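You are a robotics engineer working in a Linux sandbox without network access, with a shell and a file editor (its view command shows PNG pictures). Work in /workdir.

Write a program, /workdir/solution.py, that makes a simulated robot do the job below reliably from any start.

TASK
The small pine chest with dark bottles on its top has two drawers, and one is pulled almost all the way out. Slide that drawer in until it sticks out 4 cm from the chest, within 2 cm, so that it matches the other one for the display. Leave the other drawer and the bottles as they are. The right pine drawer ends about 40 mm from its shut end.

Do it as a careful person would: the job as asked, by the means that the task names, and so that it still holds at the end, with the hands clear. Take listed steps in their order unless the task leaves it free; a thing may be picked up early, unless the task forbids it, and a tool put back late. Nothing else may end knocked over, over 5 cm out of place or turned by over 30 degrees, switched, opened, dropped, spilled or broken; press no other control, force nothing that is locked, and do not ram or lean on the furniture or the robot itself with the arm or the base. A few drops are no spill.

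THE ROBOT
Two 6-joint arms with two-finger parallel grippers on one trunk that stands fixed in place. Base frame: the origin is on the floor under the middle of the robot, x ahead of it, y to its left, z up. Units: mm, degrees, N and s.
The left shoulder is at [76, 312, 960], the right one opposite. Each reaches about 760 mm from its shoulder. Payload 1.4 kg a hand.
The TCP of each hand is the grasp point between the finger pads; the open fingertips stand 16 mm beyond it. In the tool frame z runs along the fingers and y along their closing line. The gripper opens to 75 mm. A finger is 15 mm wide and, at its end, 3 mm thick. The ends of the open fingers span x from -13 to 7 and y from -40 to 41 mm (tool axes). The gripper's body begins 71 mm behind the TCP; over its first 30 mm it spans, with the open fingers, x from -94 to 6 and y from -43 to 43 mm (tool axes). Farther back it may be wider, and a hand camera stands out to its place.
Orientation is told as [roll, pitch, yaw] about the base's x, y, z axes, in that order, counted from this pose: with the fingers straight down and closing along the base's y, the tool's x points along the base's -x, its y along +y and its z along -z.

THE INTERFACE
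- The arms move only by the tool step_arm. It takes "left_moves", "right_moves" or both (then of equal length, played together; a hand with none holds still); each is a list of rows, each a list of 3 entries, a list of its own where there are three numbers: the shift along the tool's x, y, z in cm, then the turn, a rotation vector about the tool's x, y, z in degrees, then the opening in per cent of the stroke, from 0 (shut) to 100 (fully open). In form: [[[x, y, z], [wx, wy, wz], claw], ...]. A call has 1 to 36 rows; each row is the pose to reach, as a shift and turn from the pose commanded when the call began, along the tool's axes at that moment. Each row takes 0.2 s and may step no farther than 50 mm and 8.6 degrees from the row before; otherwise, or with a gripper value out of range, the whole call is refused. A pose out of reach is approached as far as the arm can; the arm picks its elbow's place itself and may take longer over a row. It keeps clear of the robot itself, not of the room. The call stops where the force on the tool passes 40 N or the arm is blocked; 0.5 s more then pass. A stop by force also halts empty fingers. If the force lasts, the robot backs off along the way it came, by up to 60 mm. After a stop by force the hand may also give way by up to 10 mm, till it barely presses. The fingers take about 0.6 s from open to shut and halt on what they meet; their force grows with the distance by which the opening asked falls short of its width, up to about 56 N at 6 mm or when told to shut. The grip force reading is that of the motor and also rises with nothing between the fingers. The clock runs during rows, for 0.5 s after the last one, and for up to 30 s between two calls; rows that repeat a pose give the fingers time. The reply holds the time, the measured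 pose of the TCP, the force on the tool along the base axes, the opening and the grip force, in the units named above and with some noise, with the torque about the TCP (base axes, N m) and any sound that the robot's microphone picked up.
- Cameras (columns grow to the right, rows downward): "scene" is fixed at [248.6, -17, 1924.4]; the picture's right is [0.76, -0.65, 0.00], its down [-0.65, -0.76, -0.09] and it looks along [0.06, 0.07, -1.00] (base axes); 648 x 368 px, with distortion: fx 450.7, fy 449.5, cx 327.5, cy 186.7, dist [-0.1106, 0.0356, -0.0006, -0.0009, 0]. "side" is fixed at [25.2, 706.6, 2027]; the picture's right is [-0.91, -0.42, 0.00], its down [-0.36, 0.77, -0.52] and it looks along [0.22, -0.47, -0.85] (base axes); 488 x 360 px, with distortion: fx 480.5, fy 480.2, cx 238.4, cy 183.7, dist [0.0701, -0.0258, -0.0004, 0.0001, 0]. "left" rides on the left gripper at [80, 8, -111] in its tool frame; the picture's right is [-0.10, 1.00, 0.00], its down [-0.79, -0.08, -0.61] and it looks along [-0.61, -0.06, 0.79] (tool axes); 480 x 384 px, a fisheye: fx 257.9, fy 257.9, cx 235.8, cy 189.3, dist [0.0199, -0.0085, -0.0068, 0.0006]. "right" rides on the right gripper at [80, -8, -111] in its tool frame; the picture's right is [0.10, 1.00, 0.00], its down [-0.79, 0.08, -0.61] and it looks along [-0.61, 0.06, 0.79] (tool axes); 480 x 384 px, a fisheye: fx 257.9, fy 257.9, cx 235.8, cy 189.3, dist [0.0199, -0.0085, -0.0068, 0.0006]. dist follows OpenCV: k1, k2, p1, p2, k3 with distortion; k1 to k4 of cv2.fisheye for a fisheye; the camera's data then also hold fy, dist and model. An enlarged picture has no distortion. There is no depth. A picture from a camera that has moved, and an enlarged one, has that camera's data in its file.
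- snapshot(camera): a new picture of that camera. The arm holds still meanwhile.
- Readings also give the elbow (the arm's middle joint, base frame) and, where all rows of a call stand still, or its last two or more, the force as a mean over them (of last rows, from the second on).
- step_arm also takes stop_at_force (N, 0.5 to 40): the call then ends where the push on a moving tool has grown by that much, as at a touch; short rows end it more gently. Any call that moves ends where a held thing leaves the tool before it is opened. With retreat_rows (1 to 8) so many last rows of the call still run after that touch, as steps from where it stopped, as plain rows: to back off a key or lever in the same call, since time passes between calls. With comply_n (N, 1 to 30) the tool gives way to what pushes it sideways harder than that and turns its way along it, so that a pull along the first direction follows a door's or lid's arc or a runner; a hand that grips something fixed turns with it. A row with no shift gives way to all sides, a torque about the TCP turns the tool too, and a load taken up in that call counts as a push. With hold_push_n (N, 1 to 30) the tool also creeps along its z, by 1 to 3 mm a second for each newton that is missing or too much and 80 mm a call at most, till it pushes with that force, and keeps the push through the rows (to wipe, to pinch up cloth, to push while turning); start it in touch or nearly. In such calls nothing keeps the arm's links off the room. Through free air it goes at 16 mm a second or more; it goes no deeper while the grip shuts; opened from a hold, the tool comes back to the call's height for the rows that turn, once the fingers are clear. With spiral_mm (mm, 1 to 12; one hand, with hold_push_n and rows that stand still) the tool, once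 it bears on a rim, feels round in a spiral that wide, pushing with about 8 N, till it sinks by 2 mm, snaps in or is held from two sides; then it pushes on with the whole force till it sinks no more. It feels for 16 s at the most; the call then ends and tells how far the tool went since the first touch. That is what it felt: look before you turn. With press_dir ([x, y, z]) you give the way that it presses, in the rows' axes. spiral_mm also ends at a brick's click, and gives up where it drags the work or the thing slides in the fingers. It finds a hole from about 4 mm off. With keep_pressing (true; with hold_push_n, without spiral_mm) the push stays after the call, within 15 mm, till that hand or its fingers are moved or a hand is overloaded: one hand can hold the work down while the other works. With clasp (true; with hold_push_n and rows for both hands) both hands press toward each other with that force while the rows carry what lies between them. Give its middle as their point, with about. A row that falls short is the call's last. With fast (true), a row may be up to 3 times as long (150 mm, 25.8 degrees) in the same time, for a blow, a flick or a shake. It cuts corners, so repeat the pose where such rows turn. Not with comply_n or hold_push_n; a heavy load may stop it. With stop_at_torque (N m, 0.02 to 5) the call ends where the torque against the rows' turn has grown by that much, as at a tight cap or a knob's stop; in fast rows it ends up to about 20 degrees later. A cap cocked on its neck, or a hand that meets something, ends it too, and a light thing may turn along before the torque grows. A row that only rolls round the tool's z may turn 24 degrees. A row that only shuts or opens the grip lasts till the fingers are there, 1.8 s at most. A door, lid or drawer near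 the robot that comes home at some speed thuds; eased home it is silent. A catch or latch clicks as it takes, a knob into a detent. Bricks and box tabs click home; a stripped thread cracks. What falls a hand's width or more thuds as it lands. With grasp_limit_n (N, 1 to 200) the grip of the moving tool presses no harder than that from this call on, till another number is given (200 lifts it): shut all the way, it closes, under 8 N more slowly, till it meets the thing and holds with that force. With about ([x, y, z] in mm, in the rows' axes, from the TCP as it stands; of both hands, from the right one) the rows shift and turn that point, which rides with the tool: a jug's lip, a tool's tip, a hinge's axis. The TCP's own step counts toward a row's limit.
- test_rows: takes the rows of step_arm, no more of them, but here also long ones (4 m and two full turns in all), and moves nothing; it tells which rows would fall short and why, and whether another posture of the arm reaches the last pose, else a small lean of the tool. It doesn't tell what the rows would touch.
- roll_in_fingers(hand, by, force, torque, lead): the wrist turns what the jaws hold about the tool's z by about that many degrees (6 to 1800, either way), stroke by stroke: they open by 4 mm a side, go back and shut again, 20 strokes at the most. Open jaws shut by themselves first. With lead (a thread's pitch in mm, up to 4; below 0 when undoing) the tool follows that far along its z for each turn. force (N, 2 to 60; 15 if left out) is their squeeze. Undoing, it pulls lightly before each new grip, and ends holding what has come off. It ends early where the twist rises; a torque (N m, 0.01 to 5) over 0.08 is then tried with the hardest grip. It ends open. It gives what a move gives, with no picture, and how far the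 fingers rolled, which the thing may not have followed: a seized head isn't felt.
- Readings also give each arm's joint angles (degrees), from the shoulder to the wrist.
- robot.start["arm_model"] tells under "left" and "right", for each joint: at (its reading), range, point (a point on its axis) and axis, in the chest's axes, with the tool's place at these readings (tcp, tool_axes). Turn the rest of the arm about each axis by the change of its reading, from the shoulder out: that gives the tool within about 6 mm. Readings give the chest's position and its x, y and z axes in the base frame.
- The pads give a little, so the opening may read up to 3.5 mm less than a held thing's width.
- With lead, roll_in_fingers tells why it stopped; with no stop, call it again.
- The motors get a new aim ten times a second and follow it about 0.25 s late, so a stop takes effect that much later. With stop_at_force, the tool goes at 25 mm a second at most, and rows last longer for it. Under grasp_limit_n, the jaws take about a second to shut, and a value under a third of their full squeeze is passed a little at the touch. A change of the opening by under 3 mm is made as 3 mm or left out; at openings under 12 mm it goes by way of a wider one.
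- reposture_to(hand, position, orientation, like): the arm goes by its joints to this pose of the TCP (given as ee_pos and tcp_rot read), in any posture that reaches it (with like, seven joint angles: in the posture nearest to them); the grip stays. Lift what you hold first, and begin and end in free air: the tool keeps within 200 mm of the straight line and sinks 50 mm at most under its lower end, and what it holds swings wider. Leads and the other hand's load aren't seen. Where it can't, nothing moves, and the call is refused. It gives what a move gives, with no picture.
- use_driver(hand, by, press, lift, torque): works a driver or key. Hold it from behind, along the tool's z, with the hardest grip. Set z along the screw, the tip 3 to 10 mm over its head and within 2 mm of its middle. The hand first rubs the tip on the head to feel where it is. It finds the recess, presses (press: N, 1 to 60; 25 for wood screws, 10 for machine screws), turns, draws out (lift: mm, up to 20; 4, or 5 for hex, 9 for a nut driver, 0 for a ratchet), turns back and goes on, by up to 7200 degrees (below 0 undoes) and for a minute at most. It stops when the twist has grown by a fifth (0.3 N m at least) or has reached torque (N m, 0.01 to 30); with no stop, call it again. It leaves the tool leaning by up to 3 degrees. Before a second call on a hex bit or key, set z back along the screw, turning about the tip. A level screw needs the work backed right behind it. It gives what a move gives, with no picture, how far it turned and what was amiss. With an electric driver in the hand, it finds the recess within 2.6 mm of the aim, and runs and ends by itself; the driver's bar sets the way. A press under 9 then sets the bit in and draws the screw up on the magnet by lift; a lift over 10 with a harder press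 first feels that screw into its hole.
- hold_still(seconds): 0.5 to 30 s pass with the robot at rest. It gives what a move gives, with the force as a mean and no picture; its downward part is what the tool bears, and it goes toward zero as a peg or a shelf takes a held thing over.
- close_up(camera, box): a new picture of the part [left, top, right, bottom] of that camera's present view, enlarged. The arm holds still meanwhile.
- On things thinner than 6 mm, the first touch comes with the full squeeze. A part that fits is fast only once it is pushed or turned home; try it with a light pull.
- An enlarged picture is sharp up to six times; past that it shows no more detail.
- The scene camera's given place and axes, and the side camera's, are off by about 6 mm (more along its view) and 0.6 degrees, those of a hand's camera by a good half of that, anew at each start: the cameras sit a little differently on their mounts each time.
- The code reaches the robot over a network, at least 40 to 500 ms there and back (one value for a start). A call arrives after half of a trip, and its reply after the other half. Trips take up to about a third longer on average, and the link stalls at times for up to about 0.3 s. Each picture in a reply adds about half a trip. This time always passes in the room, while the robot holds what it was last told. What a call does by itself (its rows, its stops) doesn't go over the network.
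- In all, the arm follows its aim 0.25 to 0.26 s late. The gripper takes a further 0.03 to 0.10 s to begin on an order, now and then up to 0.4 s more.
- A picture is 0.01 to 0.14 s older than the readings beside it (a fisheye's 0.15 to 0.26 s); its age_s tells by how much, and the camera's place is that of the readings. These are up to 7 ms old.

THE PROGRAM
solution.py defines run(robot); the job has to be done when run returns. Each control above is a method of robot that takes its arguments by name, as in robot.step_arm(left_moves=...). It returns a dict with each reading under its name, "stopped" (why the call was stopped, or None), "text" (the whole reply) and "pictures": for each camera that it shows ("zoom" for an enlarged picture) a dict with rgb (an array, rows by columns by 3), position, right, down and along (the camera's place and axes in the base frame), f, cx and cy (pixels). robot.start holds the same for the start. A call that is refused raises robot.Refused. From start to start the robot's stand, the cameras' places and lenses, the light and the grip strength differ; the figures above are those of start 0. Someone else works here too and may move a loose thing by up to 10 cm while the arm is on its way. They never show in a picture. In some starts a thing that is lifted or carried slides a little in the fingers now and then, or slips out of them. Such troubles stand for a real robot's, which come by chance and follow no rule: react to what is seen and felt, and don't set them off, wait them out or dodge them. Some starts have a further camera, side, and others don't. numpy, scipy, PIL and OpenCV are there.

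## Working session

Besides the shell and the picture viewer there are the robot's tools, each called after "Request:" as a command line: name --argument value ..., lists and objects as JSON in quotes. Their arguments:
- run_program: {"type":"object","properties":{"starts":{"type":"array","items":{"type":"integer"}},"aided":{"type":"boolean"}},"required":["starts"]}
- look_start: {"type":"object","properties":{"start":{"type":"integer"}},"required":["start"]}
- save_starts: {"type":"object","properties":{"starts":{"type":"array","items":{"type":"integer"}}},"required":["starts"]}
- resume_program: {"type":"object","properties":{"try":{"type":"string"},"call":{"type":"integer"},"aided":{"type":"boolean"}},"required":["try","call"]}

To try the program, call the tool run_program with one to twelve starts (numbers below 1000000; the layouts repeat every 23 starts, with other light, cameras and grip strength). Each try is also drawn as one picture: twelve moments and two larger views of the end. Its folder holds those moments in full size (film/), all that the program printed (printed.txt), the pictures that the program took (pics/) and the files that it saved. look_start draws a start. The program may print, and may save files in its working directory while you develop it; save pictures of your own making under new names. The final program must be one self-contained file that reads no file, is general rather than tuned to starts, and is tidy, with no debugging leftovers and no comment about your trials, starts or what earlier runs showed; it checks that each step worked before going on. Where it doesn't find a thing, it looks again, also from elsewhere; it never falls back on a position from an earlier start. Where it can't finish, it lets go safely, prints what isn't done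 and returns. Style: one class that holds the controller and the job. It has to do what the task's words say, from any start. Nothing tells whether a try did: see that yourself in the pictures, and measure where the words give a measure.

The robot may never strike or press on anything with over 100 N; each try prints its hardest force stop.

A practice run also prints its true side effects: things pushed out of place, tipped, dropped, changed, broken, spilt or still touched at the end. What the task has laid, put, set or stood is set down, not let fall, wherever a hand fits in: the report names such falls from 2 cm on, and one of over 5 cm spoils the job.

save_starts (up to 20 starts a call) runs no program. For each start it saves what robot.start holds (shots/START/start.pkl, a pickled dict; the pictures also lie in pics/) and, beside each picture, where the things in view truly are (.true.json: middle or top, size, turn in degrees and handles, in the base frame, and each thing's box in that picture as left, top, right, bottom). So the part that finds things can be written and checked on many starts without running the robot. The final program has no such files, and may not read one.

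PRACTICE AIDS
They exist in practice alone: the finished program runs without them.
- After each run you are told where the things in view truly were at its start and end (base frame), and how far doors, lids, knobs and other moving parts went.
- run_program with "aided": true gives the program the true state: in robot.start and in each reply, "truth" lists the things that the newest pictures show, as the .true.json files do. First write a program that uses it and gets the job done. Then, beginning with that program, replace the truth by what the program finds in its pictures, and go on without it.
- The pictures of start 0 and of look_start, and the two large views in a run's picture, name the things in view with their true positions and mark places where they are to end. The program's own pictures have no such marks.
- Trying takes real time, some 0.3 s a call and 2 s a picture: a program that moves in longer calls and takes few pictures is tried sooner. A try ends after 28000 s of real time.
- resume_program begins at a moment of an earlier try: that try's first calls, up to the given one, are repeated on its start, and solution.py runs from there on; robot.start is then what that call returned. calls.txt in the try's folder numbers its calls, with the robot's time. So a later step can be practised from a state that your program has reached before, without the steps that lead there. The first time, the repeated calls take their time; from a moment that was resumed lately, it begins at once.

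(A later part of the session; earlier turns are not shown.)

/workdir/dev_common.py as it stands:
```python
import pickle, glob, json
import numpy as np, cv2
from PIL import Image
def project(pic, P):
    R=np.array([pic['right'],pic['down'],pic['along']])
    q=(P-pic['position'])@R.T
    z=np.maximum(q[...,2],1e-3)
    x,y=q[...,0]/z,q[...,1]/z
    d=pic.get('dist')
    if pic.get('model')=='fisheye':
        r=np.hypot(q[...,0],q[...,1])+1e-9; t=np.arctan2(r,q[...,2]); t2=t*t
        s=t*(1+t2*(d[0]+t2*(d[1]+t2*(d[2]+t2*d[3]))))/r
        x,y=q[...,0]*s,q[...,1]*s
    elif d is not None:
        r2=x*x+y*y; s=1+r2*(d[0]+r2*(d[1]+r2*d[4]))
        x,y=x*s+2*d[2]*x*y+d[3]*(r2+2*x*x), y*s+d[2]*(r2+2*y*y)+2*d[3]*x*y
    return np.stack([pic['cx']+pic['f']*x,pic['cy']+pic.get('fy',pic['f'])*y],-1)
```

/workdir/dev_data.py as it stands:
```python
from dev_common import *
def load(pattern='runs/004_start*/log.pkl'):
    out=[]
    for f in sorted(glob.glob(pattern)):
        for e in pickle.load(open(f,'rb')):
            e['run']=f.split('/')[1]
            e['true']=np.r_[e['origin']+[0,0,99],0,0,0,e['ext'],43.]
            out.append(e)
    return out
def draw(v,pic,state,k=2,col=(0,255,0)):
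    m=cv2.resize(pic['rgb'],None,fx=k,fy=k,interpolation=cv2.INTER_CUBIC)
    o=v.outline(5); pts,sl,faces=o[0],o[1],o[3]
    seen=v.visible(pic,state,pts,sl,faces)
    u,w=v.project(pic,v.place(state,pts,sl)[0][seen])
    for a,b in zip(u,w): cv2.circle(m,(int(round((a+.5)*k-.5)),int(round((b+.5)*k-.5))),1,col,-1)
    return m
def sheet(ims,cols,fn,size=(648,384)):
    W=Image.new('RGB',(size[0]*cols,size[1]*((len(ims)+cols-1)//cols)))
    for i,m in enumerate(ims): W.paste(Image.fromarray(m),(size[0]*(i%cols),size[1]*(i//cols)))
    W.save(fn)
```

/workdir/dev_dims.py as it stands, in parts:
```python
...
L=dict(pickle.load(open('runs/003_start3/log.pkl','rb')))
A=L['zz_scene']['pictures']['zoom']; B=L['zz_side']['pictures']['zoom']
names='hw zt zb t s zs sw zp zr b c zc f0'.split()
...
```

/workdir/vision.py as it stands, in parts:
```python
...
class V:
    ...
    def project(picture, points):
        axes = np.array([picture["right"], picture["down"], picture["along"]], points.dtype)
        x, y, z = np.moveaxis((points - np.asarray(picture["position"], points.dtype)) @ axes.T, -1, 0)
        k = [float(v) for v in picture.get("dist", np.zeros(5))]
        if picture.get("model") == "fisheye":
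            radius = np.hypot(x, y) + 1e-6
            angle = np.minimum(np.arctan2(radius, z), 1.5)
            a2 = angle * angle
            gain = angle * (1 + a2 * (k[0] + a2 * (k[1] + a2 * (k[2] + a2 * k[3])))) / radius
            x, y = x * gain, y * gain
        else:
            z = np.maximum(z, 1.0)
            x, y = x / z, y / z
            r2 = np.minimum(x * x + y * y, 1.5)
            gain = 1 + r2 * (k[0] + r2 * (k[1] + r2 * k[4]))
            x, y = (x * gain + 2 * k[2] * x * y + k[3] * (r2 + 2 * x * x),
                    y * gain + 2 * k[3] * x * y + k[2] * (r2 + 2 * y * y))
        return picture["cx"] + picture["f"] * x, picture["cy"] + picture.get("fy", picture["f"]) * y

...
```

View /workdir/v/a.png

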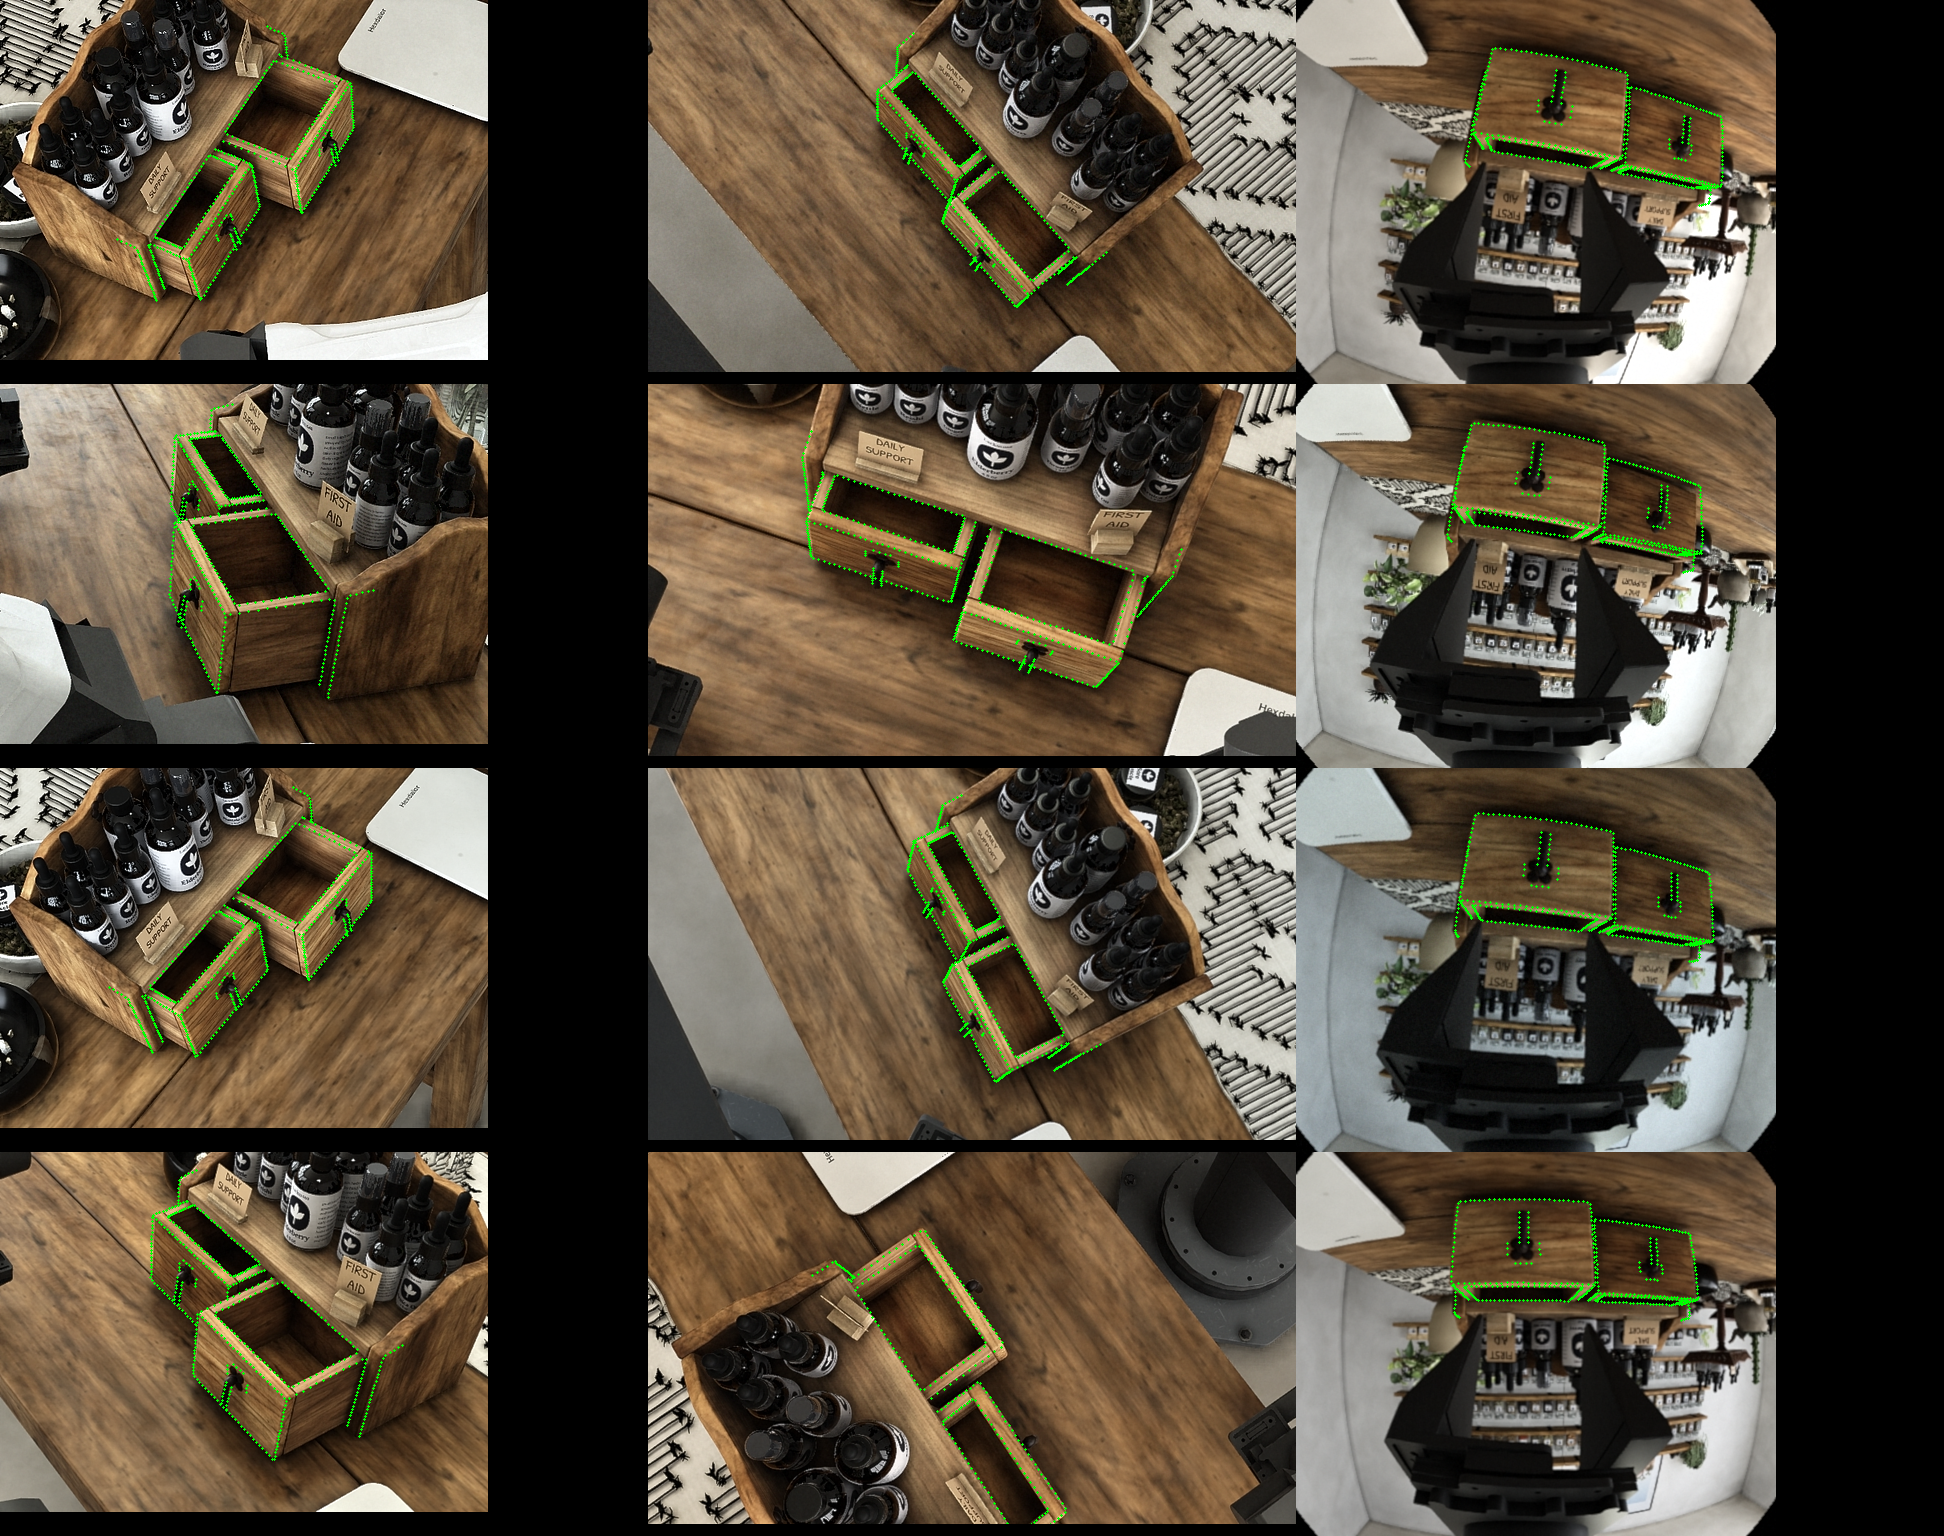

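```bash
cd /workdir; cp solution.py collector.py; cat > solution.py <<'EOF'
"""Slide the pine chest's pulled-out drawer in until it sticks out 40 mm.

An outline of the two drawers is fitted to the pictures. That gives the chest's
state: [x, y, z, roll, pitch, yaw, right drawer out, left drawer out]. The hand
pushes the drawer's front on both sides of its pull, in strokes, and the drawer
is measured again after each of them.

The chest's frame has its origin at the middle of the lower front edge of the
shelf that bears the bottles; x runs into the chest, y to the left and z up.
Units are mm, degrees and N.
"""
import cv2
import numpy as np
from scipy.optimize import minimize
from scipy.spatial.transform import Rotation

X, Y, Z = np.eye(3)
FINGERS_DOWN = np.diag([-1.0, 1.0, -1.0])
SIDES = {"right": -1, "left": 1}
YAW, OUT, OTHER_OUT = 5, 6, 7

# The job.
GOAL, TOLERANCE = 40.0, 20.0
PUSH_ABOVE, PULL_BELOW = GOAL + 4.0, GOAL - 10.0
MAX_STROKES = 6

# The chest's build, in its frame.
DRAWER_Y = (-73.0, 73.0)
DRAWER_HALF, DRAWER_TOP, DRAWER_BOTTOM = 66.5, -1.0, -89.0
FRONT_X, BOARD, WALL, TRAVEL = -2.0, 12.0, 9.5, 100.0
PULL_TOP, PULL_BOTTOM = -34.0, -68.0
CARCASS = ((0.0, -157.5, -99.0), (140.0, 157.5, 14.0))

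# Where the outline is sought: a middle state and half-widths about it.
WORKSPACE = np.array([600.0, 0.0, 950.0, 0.0, 0.0, 0.0, 90.0, GOAL])
WORKSPACE_SPREAD = np.array([250.0, 450.0, 130.0, 1.0, 1.0, 30.0, 8.0, 8.0])
FIXED_SPREAD = np.array([30.0, 30.0, 30.0, 1.0, 1.0, 5.0, 15.0, 8.0])
HAND_SPREAD = np.array([35.0, 45.0, 45.0, 5.0, 5.0, 7.0, 10.0, 4.0])
MIN_QUALITY = 0.35

# The hand leans forward so that its body stays off the cards and bottles.
LEAN = 50.0
FINGER_LEAD = 20.0
STRADDLE = 80
PUSH_Z = -38.0
STANDOFF = 60.0
FRONT_VIEWS = (((-85.0, 0.0, 55.0), LEAN), ((-120.0, 30.0, 100.0), 45.0))
SEARCH_VIEWS = (((300.0, 250.0, 1130.0), 0.0), ((320.0, 100.0, 1130.0), 10.0))
MAX_FORCE = 22.0


class DrawerJob:
    def __init__(self, robot):
        self.robot = robot
        self.reading = robot.start
        self.aims = {hand: self.pose(hand) for hand in SIDES}
        self.cameras = {name: picture for name, picture in robot.start["pictures"].items()
                        if name not in SIDES}
        self.random = np.random.default_rng(0)
        self.hand = None
        self.chest = None
        self.leads = {}
        self.way_out = []

    # ---- The outline of the drawers ----

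    @staticmethod
    def outline(spacing):
        """Points on the edges where light wood meets something darker.

        For each: its place with the drawers shut, its share of each drawer's
        travel, the way to the light side, and the normal of the face it is on.
        """
        rows = []

        def edge(start, end, light, face, start_share, end_share):
            ends = np.array([np.r_[start, start_share], np.r_[end, end_share]])
            length = max(np.linalg.norm(ends[1] - ends[0]), 60 * np.abs(end_share - start_share).max())
            count = max(1, round(length / spacing))
            for t in (np.arange(count) + 0.5) / count:
                rows.append(np.r_[ends[0] + t * (ends[1] - ends[0]), light, face])

        still = np.zeros(2)
        front, back = FRONT_X, FRONT_X + BOARD
        outer, inner = DRAWER_HALF, DRAWER_HALF - WALL
        top, bottom = DRAWER_TOP, DRAWER_BOTTOM
        for slides, y in zip(np.eye(2), DRAWER_Y):
            edge((0, y - inner, 0), (0, y + inner, 0), (X + Z) / np.sqrt(2), Z, still, still)
            edge((back, y - inner, top), (back, y + inner, top), -X, Z, slides, slides)
            edge((front, y - outer, top), (front, y + outer, top), X, Z, slides, slides)
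            edge((front, y - outer, bottom), (front, y + outer, bottom), Z, -X, slides, slides)
            for s in (-1, 1):
                edge((back, y + s * inner, top), (0, y + s * inner, top), s * Y, Z, slides, still)
                edge((front, y + s * outer, top), (0, y + s * outer, top), -s * Y, Z, slides, still)
                edge((front, y + s * outer, bottom), (front, y + s * outer, top), -s * Y, -X, slides, slides)
                edge((front - 9, y + s * 4, PULL_TOP), (front - 13, y + s * 4, PULL_BOTTOM),
                     s * Y, -X, slides, slides)
        return np.split(np.array(rows), [3, 5, 8], axis=1)

    @staticmethod
    def axes(states):
        return Rotation.from_euler("xyz", states[..., 3:6], degrees=True).as_matrix()

    def place(self, states, points, shares):
        """The points in the base frame, for each of the states."""
        states = np.atleast_2d(states)
        axes = self.axes(states).astype(np.float32)
        states = states.astype(np.float32)
        local = np.tile(np.float32(points), (len(states), 1, 1))
        local[..., 0] -= states[:, OUT:] @ np.float32(shares).T
        return local @ axes.transpose(0, 2, 1) + states[:, None, :3]

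    def in_sight(self, picture, state, points, shares, faces):
        """Which points face the camera and aren't hidden by the chest itself."""
        local = points - np.outer(shares @ state[OUT:], X)
        rays = (picture["position"] - state[:3]) @ self.axes(state) - local
        rays /= np.linalg.norm(rays, axis=1, keepdims=True)
        seen = (rays * faces).sum(axis=1) > 0.05
        drawers = [((FRONT_X - out, y - DRAWER_HALF, DRAWER_BOTTOM), (0, y + DRAWER_HALF, DRAWER_TOP))
                   for y, out in zip(DRAWER_Y, state[OUT:])]
        for low, high in [CARCASS] + drawers:
            crossings = (np.array([np.add(low, 1), np.subtract(high, 1)])[:, None] - local) / (rays + 1e-9)
            enter, leave = crossings.min(axis=0).max(axis=1), crossings.max(axis=0).min(axis=1)
            seen &= (enter > leave) | (leave < 0)
        return seen

    # ---- Fitting it to a picture ----

    @staticmethod
    def project(picture, points):
        """Columns and rows of base-frame points in a picture."""
        axes = np.float32([picture["right"], picture["down"], picture["along"]])
        x, y, z = np.moveaxis((np.float32(points) - np.float32(picture["position"])) @ axes.T, -1, 0)
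        k = [float(value) for value in picture.get("dist", np.zeros(5))]
        if picture.get("model") == "fisheye":
            radius = np.hypot(x, y) + 1e-6
            angle = np.minimum(np.arctan2(radius, z), 1.5)
            a2 = angle * angle
            gain = angle * (1 + a2 * (k[0] + a2 * (k[1] + a2 * (k[2] + a2 * k[3])))) / radius
            x, y = x * gain, y * gain
        else:
            x, y = x / np.maximum(z, 1.0), y / np.maximum(z, 1.0)
            r2 = np.minimum(x * x + y * y, 1.5)
            gain = 1 + r2 * (k[0] + r2 * (k[1] + r2 * k[4]))
            x, y = (x * gain + 2 * k[2] * x * y + k[3] * (r2 + 2 * x * x),
                    y * gain + 2 * k[3] * x * y + k[2] * (r2 + 2 * y * y))
        fx, fy = float(picture["f"]), float(picture.get("fy", picture["f"]))
        return float(picture["cx"]) + fx * x, float(picture["cy"]) + fy * y

    def edge_meter(self, picture, state, reach, spacing):
        """A function that tells, for states near this one, the contrast (-1 to 1)
        across each visible outline point over +-reach; and those points' shares."""
        points, shares, light, faces = self.outline(spacing)
        seen = self.in_sight(picture, state, points, shares, faces)
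        if seen.sum() >= 10:
            points, shares, light = points[seen], shares[seen], light[seen]
        scale = picture["f"] / np.linalg.norm(picture["position"] - state[:3])
        shifts = np.subtract(self.project(picture, self.place(state, points + light, shares)[0]),
                             self.project(picture, self.place(state, points, shares)[0]))
        steps = light * reach * np.clip(scale / (np.hypot(*shifts) + 1e-6), 0.7, 2.5)[:, None]
        probes, probe_shares = np.r_[points + steps, points - steps], np.r_[shares, shares]
        brightness = np.log(np.float32(picture["rgb"]) @ np.float32([0.5, 0.4, 0.1]) + 12)
        brightness = cv2.GaussianBlur(brightness, (0, 0), max(0.7, 0.6 * reach * scale))

        def contrasts(states):
            columns, rows = self.project(picture, self.place(states, probes, probe_shares))
            values = cv2.remap(brightness, columns, rows, cv2.INTER_LINEAR, borderValue=np.nan)
            lighter, darker = np.split(values, 2, axis=1)
            return np.tanh(np.nan_to_num(lighter - darker) / 0.4)

        return contrasts, shares

    def refine(self, picture, state, middle, spread, reach):
        """The best state near the given one, and its score."""
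        contrasts, _ = self.edge_meter(picture, state, reach, spacing=6)
        unit = reach * np.array([1, 1, 1, 0.4, 0.4, 0.4, 1, 1])
        stiffness = 0.003 / spread ** 2
        stiffness[OUT] = 0
        nudge = 0.15
        nudges = nudge * np.r_[np.zeros((1, 8)), np.eye(8), -np.eye(8)]

        def cost(offset):
            states = state + (offset + nudges) * unit
            costs = 30 * ((states - middle) ** 2 @ stiffness - contrasts(states).mean(axis=1))
            return costs[0], (costs[1:9] - costs[9:]) / (2 * nudge)

        best = minimize(cost, np.zeros(8), jac=True, method="BFGS", options={"maxiter": 30, "gtol": 0.03})
        return state + best.x * unit, -best.fun / 30

    def scan_travel(self, picture, state):
        """The state with the right drawer where its edges fit best along its whole travel."""
        contrasts, _ = self.edge_meter(picture, state, reach=3, spacing=6)
        states = np.tile(state, (101, 1))
        states[:, OUT] = np.linspace(0, TRAVEL, 101)
        return states[contrasts(states).mean(axis=1).argmax()]

    def quality(self, picture, state):
        """The mean contrast of the worst of: the right drawer's front, the shelf, the whole."""
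        contrasts, shares = self.edge_meter(picture, state, reach=2.5, spacing=6)
        values = contrasts(state)[0]
        parts = (shares[:, 0] == 1, shares.sum(axis=1) == 0, np.ones(len(values), bool))
        return min(values[part].mean() if part.any() else 0.0 for part in parts)

    def locate(self, picture, middle, spread, draws):
        """The best fit within middle +- spread, and its quality."""
        contrasts, _ = self.edge_meter(picture, middle, reach=6, spacing=25)
        states = middle + spread * self.random.uniform(-1, 1, (draws, 8))
        scores = np.concatenate([contrasts(batch).mean(axis=1)
                                 for batch in np.array_split(states, draws // 1000)])
        seeds = []
        for state in states[np.argsort(-scores)[:300]]:
            if len(seeds) < 12 and all(np.linalg.norm(state[:3] - seed[:3]) > 12 for seed in seeds):
                seeds.append(state)
        rough = sorted((self.refine(picture, seed, middle, spread, 5) for seed in seeds), key=lambda fit: -fit[1])
        fits = []
        for state, _ in rough[:3]:
            state, _ = self.refine(picture, self.scan_travel(picture, state), middle, spread, 3)
            fits.append(self.refine(picture, state, middle, spread, 1.5))
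        state, _ = max(fits, key=lambda fit: fit[1])
        return state, self.quality(picture, state)

    # ---- Looking ----

    def close_up(self, camera):
        """An enlarged picture of the drawers, or None if they are outside that camera's view."""
        view = self.cameras[camera]
        corners = [self.at((x, y, z)) for x in (-130, 40) for y in (-185, 185) for z in (-99, 25)]
        columns, rows = self.project(view, corners)
        height, width = view["rgb"].shape[:2]
        box = np.clip([columns.min(), rows.min(), columns.max(), rows.max()], 0, [width, height] * 2)
        if min(box[2:] - box[:2]) < 40:
            return None
        return self.robot.close_up(camera=camera, box=[int(edge) for edge in box])["pictures"]["zoom"]

    def snapshot(self, camera):
        return self.robot.snapshot(camera=camera)["pictures"][camera]

    def upright(self, state, hand, yaw):
        """A hand camera's fit without the error in the hand's angles: the chest stands level."""
        level = np.r_[state[:3], 0, 0, yaw, state[OUT:]]
        tcp, _ = self.pose(hand)
        level[:3] = tcp + self.axes(level) @ self.axes(state).T @ (state[:3] - tcp)
        return level

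    def see_from_room(self):
        """The chest's state from the fixed camera that sees it best, or None."""
        pictures = filter(None, (self.close_up(camera) for camera in self.cameras))
        fits = [self.locate(picture, self.chest, FIXED_SPREAD, 10000) for picture in pictures]
        state, quality = max(fits, key=lambda fit: fit[1], default=(None, 0))
        return np.r_[state[:3], 0, 0, state[YAW:]] if quality >= MIN_QUALITY else None

    def see_from_hand(self):
        """Bring the hand before the drawer; the chest's state from its camera, or None."""
        for offset, lean in FRONT_VIEWS:
            self.go(self.hand, self.front(self.chest) + self.axes(self.chest) @ offset, lean, self.chest[YAW])
            state, quality = self.locate(self.snapshot(self.hand), self.chest, HAND_SPREAD, 40000)
            if quality >= MIN_QUALITY:
                return self.upright(state, self.hand, self.chest[YAW])
        return None

    def search_pictures(self, fresh):
        """Pictures of the workspace: from the fixed cameras, then from the raised hands."""
        for camera, picture in self.cameras.items():
            yield camera, self.snapshot(camera) if fresh else picture
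        for hand, side in SIDES.items():
            self.lift(hand)
            for (x, y, z), yaw in SEARCH_VIEWS:
                self.go(hand, np.array([x, side * y, z]), 42, -side * yaw)
                yield hand, self.snapshot(hand)
            self.go(hand, np.array([280, side * 400, 1100]), 35, 0)
            for camera in self.cameras:
                yield camera, self.snapshot(camera)

    def find_chest(self):
        known = self.chest is not None
        middle = np.r_[WORKSPACE[:OUT], self.chest[OUT:]] if known else WORKSPACE
        for camera, picture in self.search_pictures(fresh=known):
            spread = WORKSPACE_SPREAD.copy()
            if camera in SIDES:
                spread[3:5] = HAND_SPREAD[3:5]
            state, quality = self.locate(picture, middle, spread, 400000)
            if quality >= MIN_QUALITY:
                self.chest = (self.upright(state, camera, state[YAW]) if camera in SIDES
                              else np.r_[state[:3], 0, 0, state[YAW:]])
                closer = self.see_from_room()
                self.chest = self.chest if closer is None else closer
                return
        raise RuntimeError("no camera shows the chest's drawers")

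    def measure(self):
        """Renew the chest's state, looking from elsewhere if need be; the hand ends parked."""
        self.park()
        state = self.see_from_room()
        if state is None:
            state = self.see_from_hand()
            self.park()
        if state is None:
            self.find_chest()
        else:
            self.chest = state

    def at(self, point):
        return self.chest[:3] + self.axes(self.chest) @ point

    def front(self, state):
        """The point of the right drawer's front that is level with the chest's origin."""
        return state[:3] + self.axes(state) @ (FRONT_X - state[OUT], DRAWER_Y[0], 0)

    # ---- Moving ----

    def pose(self, hand):
        turn = Rotation.from_euler("xyz", self.reading[f"{hand}_tcp_rot"], degrees=True)
        return np.array(self.reading[f"{hand}_ee_pos"]), turn.as_matrix() @ FINGERS_DOWN

    def move(self, hand, position, lean, yaw, opening=STRADDLE, step=25.0, **options):
        """One straight move of the aim; tells whether it ran to its end."""
        start, start_axes = self.aims[hand]
        axes = Rotation.from_euler("xyz", [0, -lean, yaw], degrees=True).as_matrix() @ FINGERS_DOWN
        shift = start_axes.T @ (position - start)
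        turn = Rotation.from_matrix(start_axes.T @ axes).as_rotvec(degrees=True)
        count = min(35, 1 + int(max(np.linalg.norm(shift) / step, np.linalg.norm(turn) / 6)))
        rows = [[(shift * k / count / 10).tolist(), (turn * k / count).tolist(), opening]
                for k in [*range(1, count + 1), count]]
        self.reading = self.robot.step_arm(**{f"{hand}_moves": rows}, **options)
        whole = not self.reading["stopped"] and "out of reach" not in self.reading["text"]
        self.aims[hand] = (position, axes) if whole else self.pose(hand)
        return whole

    def go(self, hand, position, lean, yaw, **options):
        """A move through free air that has to arrive."""
        for _ in range(2):
            self.move(hand, position, lean, yaw, **options)
            if np.linalg.norm(self.pose(hand)[0] - position) < 25:
                return
        raise RuntimeError(f"the {hand} hand doesn't get to {position.round()}")

    def lift(self, hand):
        """Raise a low hand straight up, over what lies on the table."""
        position, _ = self.pose(hand)
        if position[2] < 990:
            self.go(hand, np.r_[position[:2], 1010], 10, 0)

    def park(self):
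        """Leave the drawer the way the hand came, and wait beside the cameras' view of it."""
        while self.way_out:
            self.go(self.hand, self.way_out.pop(), LEAN, self.chest[YAW], step=12)
        side = SIDES[self.hand]
        self.go(self.hand, self.at((-215, side * 230, 100)), 32, self.chest[YAW] - side * 25)

    def advance(self, target, opening=STRADDLE):
        """Move slowly along the runners until the hand is level with the target."""
        inward = self.axes(self.chest) @ X
        for _ in range(3):
            missing = (target - self.pose(self.hand)[0]) @ inward
            if abs(missing) < 2:
                break
            if not self.move(self.hand, self.aims[self.hand][0] + missing * inward, LEAN, self.chest[YAW],
                             opening, step=4, stop_at_force=MAX_FORCE):
                return False
        return True

    # ---- The job ----

    def stroke(self):
        """Move the drawer toward the goal once, and measure what came of it."""
        seen = self.see_from_hand()
        source = "room" if seen is None else "hand"
        face = self.front(self.chest if seen is None else seen) + PUSH_Z * Z
        inward = self.axes(self.chest) @ X
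        before = self.chest[OUT]
        self.way_out = [self.aims[self.hand][0], face - STANDOFF * inward]
        self.go(self.hand, self.way_out[-1], LEAN, self.chest[YAW], step=10, stop_at_force=30)

        # The lead is how far the fingertips act ahead of the TCP's reading.
        # Until a stroke has shown it, the push stops short of the goal.
        lead = self.leads.get(source, FINGER_LEAD)
        if before < GOAL:
            self.pull(face - (lead + 4) * inward, GOAL - before)
            self.measure()
            return
        reserve = 0 if source in self.leads else {"hand": 12, "room": 25}[source]
        whole = self.advance(face + (before - GOAL - reserve - lead) * inward)
        depth = (self.pose(self.hand)[0] - face) @ inward
        self.measure()
        moved = before - self.chest[OUT]
        if whole or moved > 3:
            self.leads[source] = np.clip(moved - depth, FINGER_LEAD - 30, FINGER_LEAD + 30)

    def pull(self, grasp, distance):
        """Draw a drawer that is too far in back out by its pull."""
        self.advance(grasp)
        self.grip(0)
        if 2 < self.reading[f"{self.hand}_grip_width"] < 20:
            self.advance(grasp - distance * self.axes(self.chest) @ X, opening=0)
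        self.grip(STRADDLE)

    def grip(self, opening):
        rows = [[[0, 0, 0], [0, 0, 0], opening]] * 6
        self.reading = self.robot.step_arm(**{f"{self.hand}_moves": rows}, grasp_limit_n=15)

    def let_go(self):
        """Open the fingers and leave the drawer, as far as the arm allows."""
        try:
            if self.way_out:
                self.grip(STRADDLE)
                self.park()
        except (RuntimeError, self.robot.Refused) as trouble:
            print(f"The hand couldn't be taken clear: {trouble}")

    def run(self):
        try:
            self.find_chest()
            self.hand = "right" if self.front(self.chest)[1] < 120 else "left"
            self.lift(self.hand)
            self.measure()
            for _ in range(MAX_STROKES):
                print(f"The drawer sticks out {self.chest[OUT]:.0f} mm.")
                if PULL_BELOW <= self.chest[OUT] <= PUSH_ABOVE:
                    break
                self.stroke()
        except (RuntimeError, self.robot.Refused) as trouble:
            self.let_go()
            print(f"Not done: the drawer isn't confirmed at {GOAL:.0f} mm, as {trouble}.")
            return
        verdict = "Done" if abs(self.chest[OUT] - GOAL) <= TOLERANCE else "Not done"
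        print(f"{verdict}: the right drawer sticks out {self.chest[OUT]:.0f} mm, "
              f"the left one {self.chest[OTHER_OUT]:.0f} mm.")


def run(robot):
    DrawerJob(robot).run()
EOF
cat > dev_t2.py <<'EOF'
from dev_data import *
import solution as S, time, sys
np.set_printoptions(precision=1,suppress=True,linewidth=200)
v=S.DrawerJob.__new__(S.DrawerJob); v.random=np.random.default_rng(0)
for d in sys.argv[1:]:
    s=pickle.load(open(f'shots/{d}/start.pkl','rb'))
    c=[t for f in glob.glob(f'shots/{d}/pics/*.true.json') for t in json.load(open(f))['things'] if t['name']=='right pine drawer'][0]['centre']
    true=np.r_[np.array(c)+[31,73,52],0,0,0,90,43]
    for cam in ('scene','side'):
        if cam not in s['pictures']: print(d,'no',cam); continue
        t=time.time()
        st,q=v.locate(s['pictures'][cam],S.WORKSPACE,S.WORKSPACE_SPREAD,400000)
        e=st-true
        print(d,cam.ljust(5),c[:2],e,round(float(q),2),round(time.time()-t,1),'BAD' if np.abs(e[:3]).max()>35 or abs(e[6])>6 else '',flush=True)
EOF
export OMP_NUM_THREADS=1 OPENBLAS_NUM_THREADS=1; python3 dev_t2.py 0 1 2 3 4 5 > v/o1.txt & python3 dev_t2.py 6 7 8 9 10 11 > v/o2.txt; wait; cat v/o1.txt v/o2.txt
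```

```text
0 scene [514.0, 37.0] [  4.8  10.9 -10.3   0.7   0.   -0.2  -0.6  -1.1] 0.73 3.0 
0 side  [514.0, 37.0] [ 0.8  3.2  1.9  0.1 -0.5 -0.2 -1.3 -0.6] 0.58 3.1 
1 scene [564.0, -13.0] [ 0.3  0.1 -6.2  0.3 -0.2  0.2 -0.4 -1.5] 0.77 3.1 
1 side  [564.0, -13.0] [ 12.   17.9 -14.4   0.7   0.2   0.9   2.2   1. ] 0.6 3.1 
2 scene [514.0, -13.0] [12.5  4.5  4.6  0.3 -0.5  0.6 -1.7 -2.2] 0.61 3.1 
2 side  [514.0, -13.0] [-6.1 -2.4  7.8 -0.2 -0.8 -0.7 -2.3 -0.6] 0.63 3.1 
3 scene [514.0, 37.0] [  9.4 -18.5  -2.    0.   -0.3   0.7  -0.4  -1.7] 0.83 2.9 
3 side  [514.0, 37.0] [ 2.6 13.5 -8.9  0.6  0.5  0.6 -0.  -1.2] 0.5 2.7 
4 scene [564.0, -13.0] [  4.    2.  -21.4  -0.4   0.2  -0.1   1.8  -0. ] 0.79 2.1 
4 side  [564.0, -13.0] [ 3.4 -0.3  2.9 -0.  -0.8  0.3 -1.  -0.7] 0.75 2.9 
5 scene [514.0, -13.0] [  5.9  -4.1 -21.7   0.   -0.    0.5   0.1  -1.2] 0.7 3.0 
5 side  [514.0, -13.0] [-6.8  2.3  1.  -0.1 -0.5 -0.4 -1.7 -0.8] 0.52 2.9 
6 scene [514.0, 37.0] [-3.2 -0.2 -8.9  0.2 -0.   0.6 -0.6 -1.6] 0.73 3.1 
6 side  [514.0, 37.0] [  3.4  10.8 -13.2   0.2   0.    0.3  -0.2  -0.4] 0.65 3.0 
7 scene [564.0, -13.0] [ 9.5 13.6 -4.8  0.6 -0.4  0.3 -0.6 -0.9] 0.69 3.1 
7 side  [564.0, -13.0] [ 8.7 -5.5 -2.4 -0.5 -0.9 -0.9 -0.3  0.2] 0.47 3.2 
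8 scene [514.0, -13.0] [10.2 -4.4  0.1  0.6 -0.3  0.6 -0.2 -1.3] 0.75 3.2 
8 side  [514.0, -13.0] [ 2.4  7.5  3.9 -0.1 -0.7 -0.5 -2.4 -0.4] 0.63 3.0 
9 scene [514.0, 37.0] [ 4.9  2.3 -8.2  0.6 -0.1 -0.1 -0.8 -1.6] 0.73 3.0 
9 side  [514.0, 37.0] [-1.4  5.7  5.4 -0.2 -0.5 -0.6 -0.9  0.3] 0.63 2.9 
10 scene [564.0, -13.0] [ 6.  -5.2 -7.  -0.4 -0.4 -0.4  0.  -0.7] 0.49 3.1 
10 side  [564.0, -13.0] [-2.2 17.6  0.9  0.7 -0.3  1.1  1.1  1. ] 0.58 2.8 
11 scene [514.0, -13.0] [ 0.   1.9 -3.6  0.4 -0.5 -0.  -0.2 -0.7] 0.84 2.7 
11 side  [514.0, -13.0] [ 5.8 -3.9 11.5 -0.2 -0.8 -0.3 -1.5 -0.7] 0.55 3.0 
```

Request:
save_starts --starts '[12,13,14,15,16,17,18,19,20,21,22,23,24,25,26,27,28,29,30,31]'

```text
shots/12: start.pkl, pics/000_scene.true.json, pics/000_right.true.json, pics/000_left.true.json, pics/000_side.true.json
shots/13: start.pkl, pics/000_scene.true.json, pics/000_right.true.json, pics/000_left.true.json, pics/000_side.true.json
shots/14: start.pkl, pics/000_scene.true.json, pics/000_right.true.json, pics/000_left.true.json, pics/000_side.true.json
shots/15: start.pkl, pics/000_scene.true.json, pics/000_right.true.json, pics/000_left.true.json, pics/000_side.true.json
shots/16: start.pkl, pics/000_scene.true.json, pics/000_right.true.json, pics/000_left.true.json, pics/000_side.true.json
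shots/17: start.pkl, pics/000_scene.true.json, pics/000_right.true.json, pics/000_left.true.json, pics/000_side.true.json
shots/18: start.pkl, pics/000_scene.true.json, pics/000_right.true.json, pics/000_left.true.json, pics/000_side.true.json
shots/19: start.pkl, pics/000_scene.true.json, pics/000_right.true.json, pics/000_left.true.json, pics/000_side.true.json
shots/20: start.pkl, pics/000_scene.true.json, pics/000_right.true.json, pics/000_left.true.json, pics/000_side.true.json
shots/21: start.pkl, pics/000_scene.true.json, pics/000_right.true.json, pics/000_left.true.json, pics/000_side.true.json
shots/22: start.pkl, pics/000_scene.true.json, pics/000_right.true.json, pics/000_left.true.json, pics/000_side.true.json
shots/23: start.pkl, pics/000_scene.true.json, pics/000_right.true.json, pics/000_left.true.json, pics/000_side.true.json
shots/24: start.pkl, pics/000_scene.true.json, pics/000_right.true.json, pics/000_left.true.json, pics/000_side.true.json
shots/25: start.pkl, pics/000_scene.true.json, pics/000_right.true.json, pics/000_left.true.json, pics/000_side.true.json
shots/26: start.pkl, pics/000_scene.true.json, pics/000_right.true.json, pics/000_left.true.json, pics/000_side.true.json
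shots/27: start.pkl, pics/000_scene.true.json, pics/000_right.true.json, pics/000_left.true.json, pics/000_side.true.json
shots/28: start.pkl, pics/000_scene.true.json, pics/000_right.true.json, pics/000_left.true.json, pics/000_side.true.json
shots/29: start.pkl, pics/000_scene.true.json, pics/000_right.true.json, pics/000_left.true.json, pics/000_side.true.json
shots/30: start.pkl, pics/000_scene.true.json, pics/000_right.true.json, pics/000_left.true.json, pics/000_side.true.json
shots/31: start.pkl, pics/000_scene.true.json, pics/000_right.true.json, pics/000_left.true.json, pics/000_side.true.json
```

```bash
cd /workdir; cat > dev_t3.py <<'EOF'
from dev_data import *
import solution as S, time, sys
from scipy.spatial.transform import Rotation
np.set_printoptions(precision=1,suppress=True,linewidth=200)
v=S.DrawerJob.__new__(S.DrawerJob); v.random=np.random.default_rng(0)
rng=np.random.default_rng(1)
for e in load():
    if e['tag']=='start' or e['tag'] in('h0','h1','h2'): continue
    hand=e['cam']=='right'
    g=e['true'].copy(); g[:3]+=rng.uniform(-15,15,3); g[6]=(g[6]+rng.uniform(-3,3)) if hand else rng.uniform(40,90)
    t=time.time()
    st,q=v.locate(e['pic'],g,S.HAND_SPREAD if hand else S.FIXED_SPREAD,40000 if hand else 10000)
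    x=''
    if hand:
        v.reading={'right_ee_pos':e['tcp'],'right_tcp_rot':e['rot']}
        x=v.front(v.upright(st,'right',0))-v.front(e['true'])
    print(e['run'],e['tag'].ljust(9),st-e['true'],round(float(q),2),round(time.time()-t,1),x,flush=True)
print('negatives')
for d in range(12):
    s=pickle.load(open(f'shots/{d}/start.pkl','rb'))
    c=[t for f in glob.glob(f'shots/{d}/pics/*.true.json') for t in json.load(open(f))['things'] if t['name']=='right pine drawer'][0]['centre']
    o=np.array(c)+[31,73,52]; out=[]
    for cam in ('scene','side','left'):
        p=dict(s['pictures'][cam]); m=p['rgb'].copy()
        u,w=v.project(p,o+np.array([[x,y,z] for x in(-105,0) for y in(-150,150) for z in(-99,10)]))
        if cam!='left': cv2.fillConvexPoly(m,cv2.convexHull(np.int32(np.c_[u,w])),(200,200,200))
        p['rgb']=m
        st,q=v.locate(p,S.WORKSPACE,S.WORKSPACE_SPREAD,400000); out.append((round(float(q),2),(st[:3]-o).round()))
    print(d,out,flush=True)
EOF
export OMP_NUM_THREADS=1 OPENBLAS_NUM_THREADS=1; python3 dev_t2.py $(seq 12 31) > v/o1.txt & python3 dev_t3.py > v/o2.txt; wait; cat v/o1.txt v/o2.txt
```

```text
12 scene [514.0, -13.0] [-10.1   1.6  -4.1  -0.1   0.5  -0.5  -0.7  -1.4] 0.69 3.1 
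12 side  [514.0, -13.0] [-2.3 -3.3  7.6 -0.3 -0.4 -0.1 -1.9 -1.8] 0.61 3.0 
13 scene [514.0, -13.0] [ -3.2  -6.3 -24.9  -0.1   0.1   0.3  -0.5  -1.7] 0.81 3.0 
13 side  [514.0, -13.0] [ 31.9 -33.3 -38.   -1.2   0.3  -0.9   6.2  -1.1] 0.29 3.5 BAD
14 scene [514.0, -13.0] [ 9.7 -1.9 -0.6  0.3 -0.4  0.5 -1.2 -2.1] 0.75 3.2 
14 side  [514.0, -13.0] [-3.5  2.3 -4.8  0.1 -0.2  0.2 -1.1 -0.6] 0.68 3.1 
15 scene [514.0, -13.0] [-12.1  -0.1  -8.1   0.3   0.    0.6  -0.1  -0.9] 0.85 3.2 
15 side  [514.0, -13.0] [ 0.6  3.  11.8 -0.  -0.7  0.2 -1.8 -1.6] 0.68 3.0 
16 scene [514.0, -13.0] [ 9.  -4.  -6.5  0.1 -0.5 -0.1 -0.4 -1.1] 0.8 3.1 
16 side  [514.0, -13.0] [  6.2 -19.5 -12.1  -0.3   0.    0.1   1.5  -0.1] 0.41 3.4 
17 scene [514.0, -13.0] [-4.   1.2 -4.7 -0.3  0.1 -0.  -1.1 -0.8] 0.57 3.2 
17 side  [514.0, -13.0] [-7.9 -0.4 -4.9 -0.3 -0.3 -1.  -1.2  0.2] 0.5 3.1 
18 scene [514.0, -13.0] [ 1.4  7.2 -9.5  0.5 -0.1  0.1  0.1 -1. ] 0.77 3.2 
18 side  [514.0, -13.0] [ 3.9  6.6 -6.5 -0.2 -0.5 -0.6 -1.3 -0.6] 0.6 3.1 
19 scene [514.0, -13.0] [ 6.4 12.   0.1  0.2 -0.1 -0.2 -0.5 -1.6] 0.71 3.0 
19 side  [514.0, -13.0] [11.8  0.4 -3.1  0.3 -0.3  0.3  0.6  0.5] 0.65 3.0 
20 scene [514.0, -13.0] [  5.9  -1.3 -12.8   0.1  -0.3  -0.2  -0.6  -1.2] 0.78 2.9 
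20 side  [514.0, -13.0] [ 2.4  7.1  6.7  0.1 -0.6 -0.4 -1.8 -1.3] 0.56 3.2 
21 scene [514.0, -13.0] [  3.    6.  -10.5   0.2  -0.3   0.8  -0.6  -1.1] 0.81 3.2 
21 side  [514.0, -13.0] [ 5.4  7.1 -3.5  0.3 -0.  -0.  -0.4 -0.1] 0.58 3.0 
22 scene [514.0, -13.0] [ 0.7 -5.  -6.   0.1  0.2 -0.1 -1.1 -2. ] 0.63 3.2 
22 side  [514.0, -13.0] [10.1 -5.6 -9.1 -0.8 -0.1 -0.4  2.5  1.5] 0.53 3.2 
23 scene [514.0, 37.0] [ 5.6  0.6 -1.5  0.5  0.1  0.9 -0.2 -1.7] 0.6 3.0 
23 side  [514.0, 37.0] [ 8.9  3.7  5.9  0.2 -0.6  0.2 -1.  -0.7] 0.7 2.9 
24 scene [564.0, -13.0] [ -5.4   5.5 -12.3  -0.2   0.    0.4  -1.3  -1.9] 0.93 2.1 
24 side  [564.0, -13.0] [-7.1 -1.1  0.3  0.  -0.1 -0.3 -1.   0.1] 0.72 2.9 
25 scene [514.0, -13.0] [19.9 -9.  -1.6  0.4 -0.5 -0.4 -0.8 -1.4] 0.72 3.2 
25 side  [514.0, -13.0] [ 5.2 -0.8 -2.   0.2 -0.5 -0.3 -2.2 -0.3] 0.45 3.1 
26 scene [514.0, 37.0] [-15.2   9.7 -12.4   1.2   0.8  -0.3   0.8  -1.1] 0.77 3.2 
26 side  [514.0, 37.0] [ 5.2 -2.5 -6.9 -0.4 -0.3 -0.1 -0.5 -0.5] 0.51 3.3 
27 scene [564.0, -13.0] [ 1.5 -0.7 -6.5 -0.1  0.1 -0.9 -1.  -1. ] 0.93 2.0 
27 side  [564.0, -13.0] [-9.6 10.4  6.9  0.2 -0.1 -0.4 -2.2 -1.4] 0.56 3.3 
28 scene [514.0, -13.0] [16.5 -2.7  1.1  0.7 -0.6  0.9  0.4 -0.3] 0.83 3.3 
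28 side  [514.0, -13.0] [  3.4  30.9 -18.9   1.3   0.2   1.4   3.9   1.4] 0.55 3.1 
29 scene [514.0, 37.0] [-0.9  1.   7.8  0.1 -0.5 -0.3 -1.4 -0.5] 0.78 3.3 
29 side  [514.0, 37.0] [ 1.6 13.5 15.7  1.5 -0.1 -0.3 -4.4 -3.6] 0.0 2.5 
30 scene [564.0, -13.0] [ 5.8 -7.1 -1.9  0.1 -0.7  0.2 -0.1 -1.3] 0.83 3.0 
30 side  [564.0, -13.0] [ 9.1 -0.6 -7.5 -0.4 -1.  -0.6 -0.8  0.1] 0.49 3.1 
31 scene [514.0, -13.0] [ 9.9 10.8  1.1  0.2 -0.4  0.6 -0.2 -1.1] 0.78 3.1 
31 side  [514.0, -13.0] [ 15.5 -19.8 -16.7  -0.7  -0.2  -0.1   2.8   1.3] 0.51 3.1 
004_start0 z0_scene  [  5.7  10.1 -11.9   0.6  -0.1  -0.5  -0.2  -0.1] 0.77 0.5 
004_start0 z0_side   [ 4.7 -1.  -7.3 -0.4 -0.7 -0.3  0.   0.4] 0.63 0.7 
004_start0 hf0       [-0.5 12.4 12.8  4.6 -1.9 -2.7 -8.5 -2.3] 0.71 1.1 [ 2.7 17.2 -0. ]
004_start0 z1_scene  [ 4.7  9.7 -9.3  0.5 -0.2 -0.7 -0.7 -0.2] 0.81 0.8 
004_start0 z1_side   [ 4.1 -0.6 -6.6 -0.4 -1.  -0.3 -0.2  0.2] 0.69 0.7 
004_start0 hf1       [-2.3 11.5 12.4  4.4 -2.7 -3.  -8.2 -2.4] 0.78 1.2 [-0.4 15.4 -1.1]
004_start0 z2_scene  [  5.1  10.  -10.    0.4  -0.2  -0.6  -0.5  -0.1] 0.83 0.6 
004_start0 z2_side   [ 4.  -1.  -7.7 -0.3 -0.7 -0.1 -0.5 -0.6] 0.73 0.6 
004_start1 z0_scene  [ 1.4 -0.4 -8.5  0.1 -0.3  0.1  0.1 -0.5] 0.81 0.5 
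004_start1 z0_side   [ 4.5  2.  -3.2 -0.2 -0.7  0.3 -0.9  0.1] 0.61 0.8 
004_start1 hf0       [  1.  -15.4  -2.    3.9  -1.2  -6.1  -9.4  -3.5] 0.74 1.0 [  2.   -1.  -10.4]
004_start1 z1_scene  [ 1.3 -0.3 -8.8  0.  -0.4  0.  -0.3 -0.7] 0.84 0.4 
004_start1 z1_side   [ 11.   12.6 -11.9   0.3  -0.7  -0.    0.9   1.8] 0.66 0.8 
004_start1 hf1       [  0.2 -14.   -1.5   4.1  -0.9  -7.3 -10.8  -1.7] 0.73 1.1 [ 1.1  1.2 -9.6]
004_start1 z2_scene  [ 0.8 -0.4 -8.3  0.  -0.4 -0.1 -0.9 -1. ] 0.85 0.6 
004_start1 z2_side   [ 10.2  13.8 -12.3   0.5  -0.5   0.6   0.1   0.4] 0.68 0.6 
004_start2 z0_scene  [14.3  3.4  3.1  0.7 -1.1  0.6 -0.7 -0.7] 0.77 0.9 
004_start2 z0_side   [-1.7 -5.7  0.  -0.5 -0.9 -0.5 -0.2  0.6] 0.65 0.8 
004_start2 hf0       [-8.1 -0.3  4.3  0.5 -3.2 -3.  -9.  -3.2] 0.74 1.2 [-5.5  7.5 -5. ]
004_start2 z1_scene  [14.7  3.5  2.5  0.7 -1.1  0.5 -0.6 -0.4] 0.79 0.8 
004_start2 z1_side   [-1.8 -5.7 -0.2 -0.5 -1.  -0.3  0.1  0.2] 0.7 0.6 
004_start2 hf1       [-9.  -0.1  3.8  0.9 -3.  -3.6 -9.7 -2.7] 0.75 1.3 [-6.5  7.7 -4.4]
004_start2 z2_scene  [13.9  3.2  4.6  0.3 -1.1  0.5 -0.9 -0.7] 0.83 0.7 
004_start2 z2_side   [-2.  -5.7 -0.3 -0.6 -0.9 -0.4 -0.2  0.1] 0.75 0.5 
004_start4 z0_scene  [ 2.3  5.7  1.2 -0.3  0.1 -0.3 -0.7  0.5] 0.82 0.7 
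004_start4 z0_side   [ 6.3  0.4  0.6  0.2 -1.3 -0.1  0.2  1.6] 0.79 0.7 
004_start4 hf0       [  3.6 -10.1 -16.7  -5.1  -0.5  -0.5  -9.3  -2.1] 0.65 1.1 [ 11.9  -3.9 -12. ]
004_start4 z1_scene  [ 2.6  4.6 -3.8 -0.1 -0.  -0.2  0.8  0.4] 0.82 0.7 
004_start4 z1_side   [  3.1   1.8  14.4   0.6   0.1   2.6 -79.7 -12.1] 0.14 0.8 
004_start4 hf1       [  1.8 -10.7 -17.8  -5.1  -0.3  -1.   -9.9  -1.4] 0.69 1.1 [ 10.3  -3.1 -12.3]
004_start4 z2_scene  [ 2.8  4.5 -4.8 -0.4  0.2 -0.3  0.3  0.8] 0.84 0.7 
004_start4 z2_side   [ 21.   -5.2   8.4   1.1  -0.3  -2.6 -39.9  -0.9] -0.02 0.6 
negatives
0 [(0.22, array([279.,  20., -33.])), (0.16, array([245.,  35., -67.])), (0.31, array([36.,  6., -6.]))]
1 [(0.29, array([189.,  56., -58.])), (0.42, array([186., 248.,  38.])), (0.08, array([-119.,  153., -107.]))]
2 [(0.19, array([ 299.,   68., -107.])), (0.22, array([191.,  84.,  48.])), (0.44, array([ 37.,   1., -11.]))]
3 [(0.32, array([275.,  61., -81.])), (0.26, array([281., -49., -50.])), (0.36, array([-10.,  -8.,  -6.]))]
4 [(0.0, array([-227., -334., -153.])), (0.21, array([-163.,  283.,   -9.])), (0.06, array([-118.,  156.,  -55.]))]
5 [(0.25, array([234.,  91.,  -4.])), (0.22, array([137., 114.,  81.])), (0.4, array([ 50.,   4., -19.]))]
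6 [(0.3, array([212.,  66., -63.])), (0.25, array([147., -17.,  70.])), (0.42, array([-15., -15., -15.]))]
7 [(0.19, array([155.,  41.,  21.])), (0.28, array([191.,  -8.,  45.])), (0.04, array([ 218., -219.,  -69.]))]
8 [(0.16, array([223., 177., -90.])), (0.25, array([211.,  84.,  11.])), (0.38, array([58., 18.,  1.]))]
9 [(0.16, array([142.,  -8.,  30.])), (0.2, array([195., 147.,  53.])), (0.41, array([14., -6.,  4.]))]
10 [(0.21, array([256., -77.,  -1.])), (0.59, array([ 40., 354.,  81.])), (0.1, array([-153.,  167.,  -70.]))]
11 [(0.28, array([224.,  60., -61.])), (0.16, array([286.,  -5., -83.])), (0.3, array([-11., -35., -30.]))]
```

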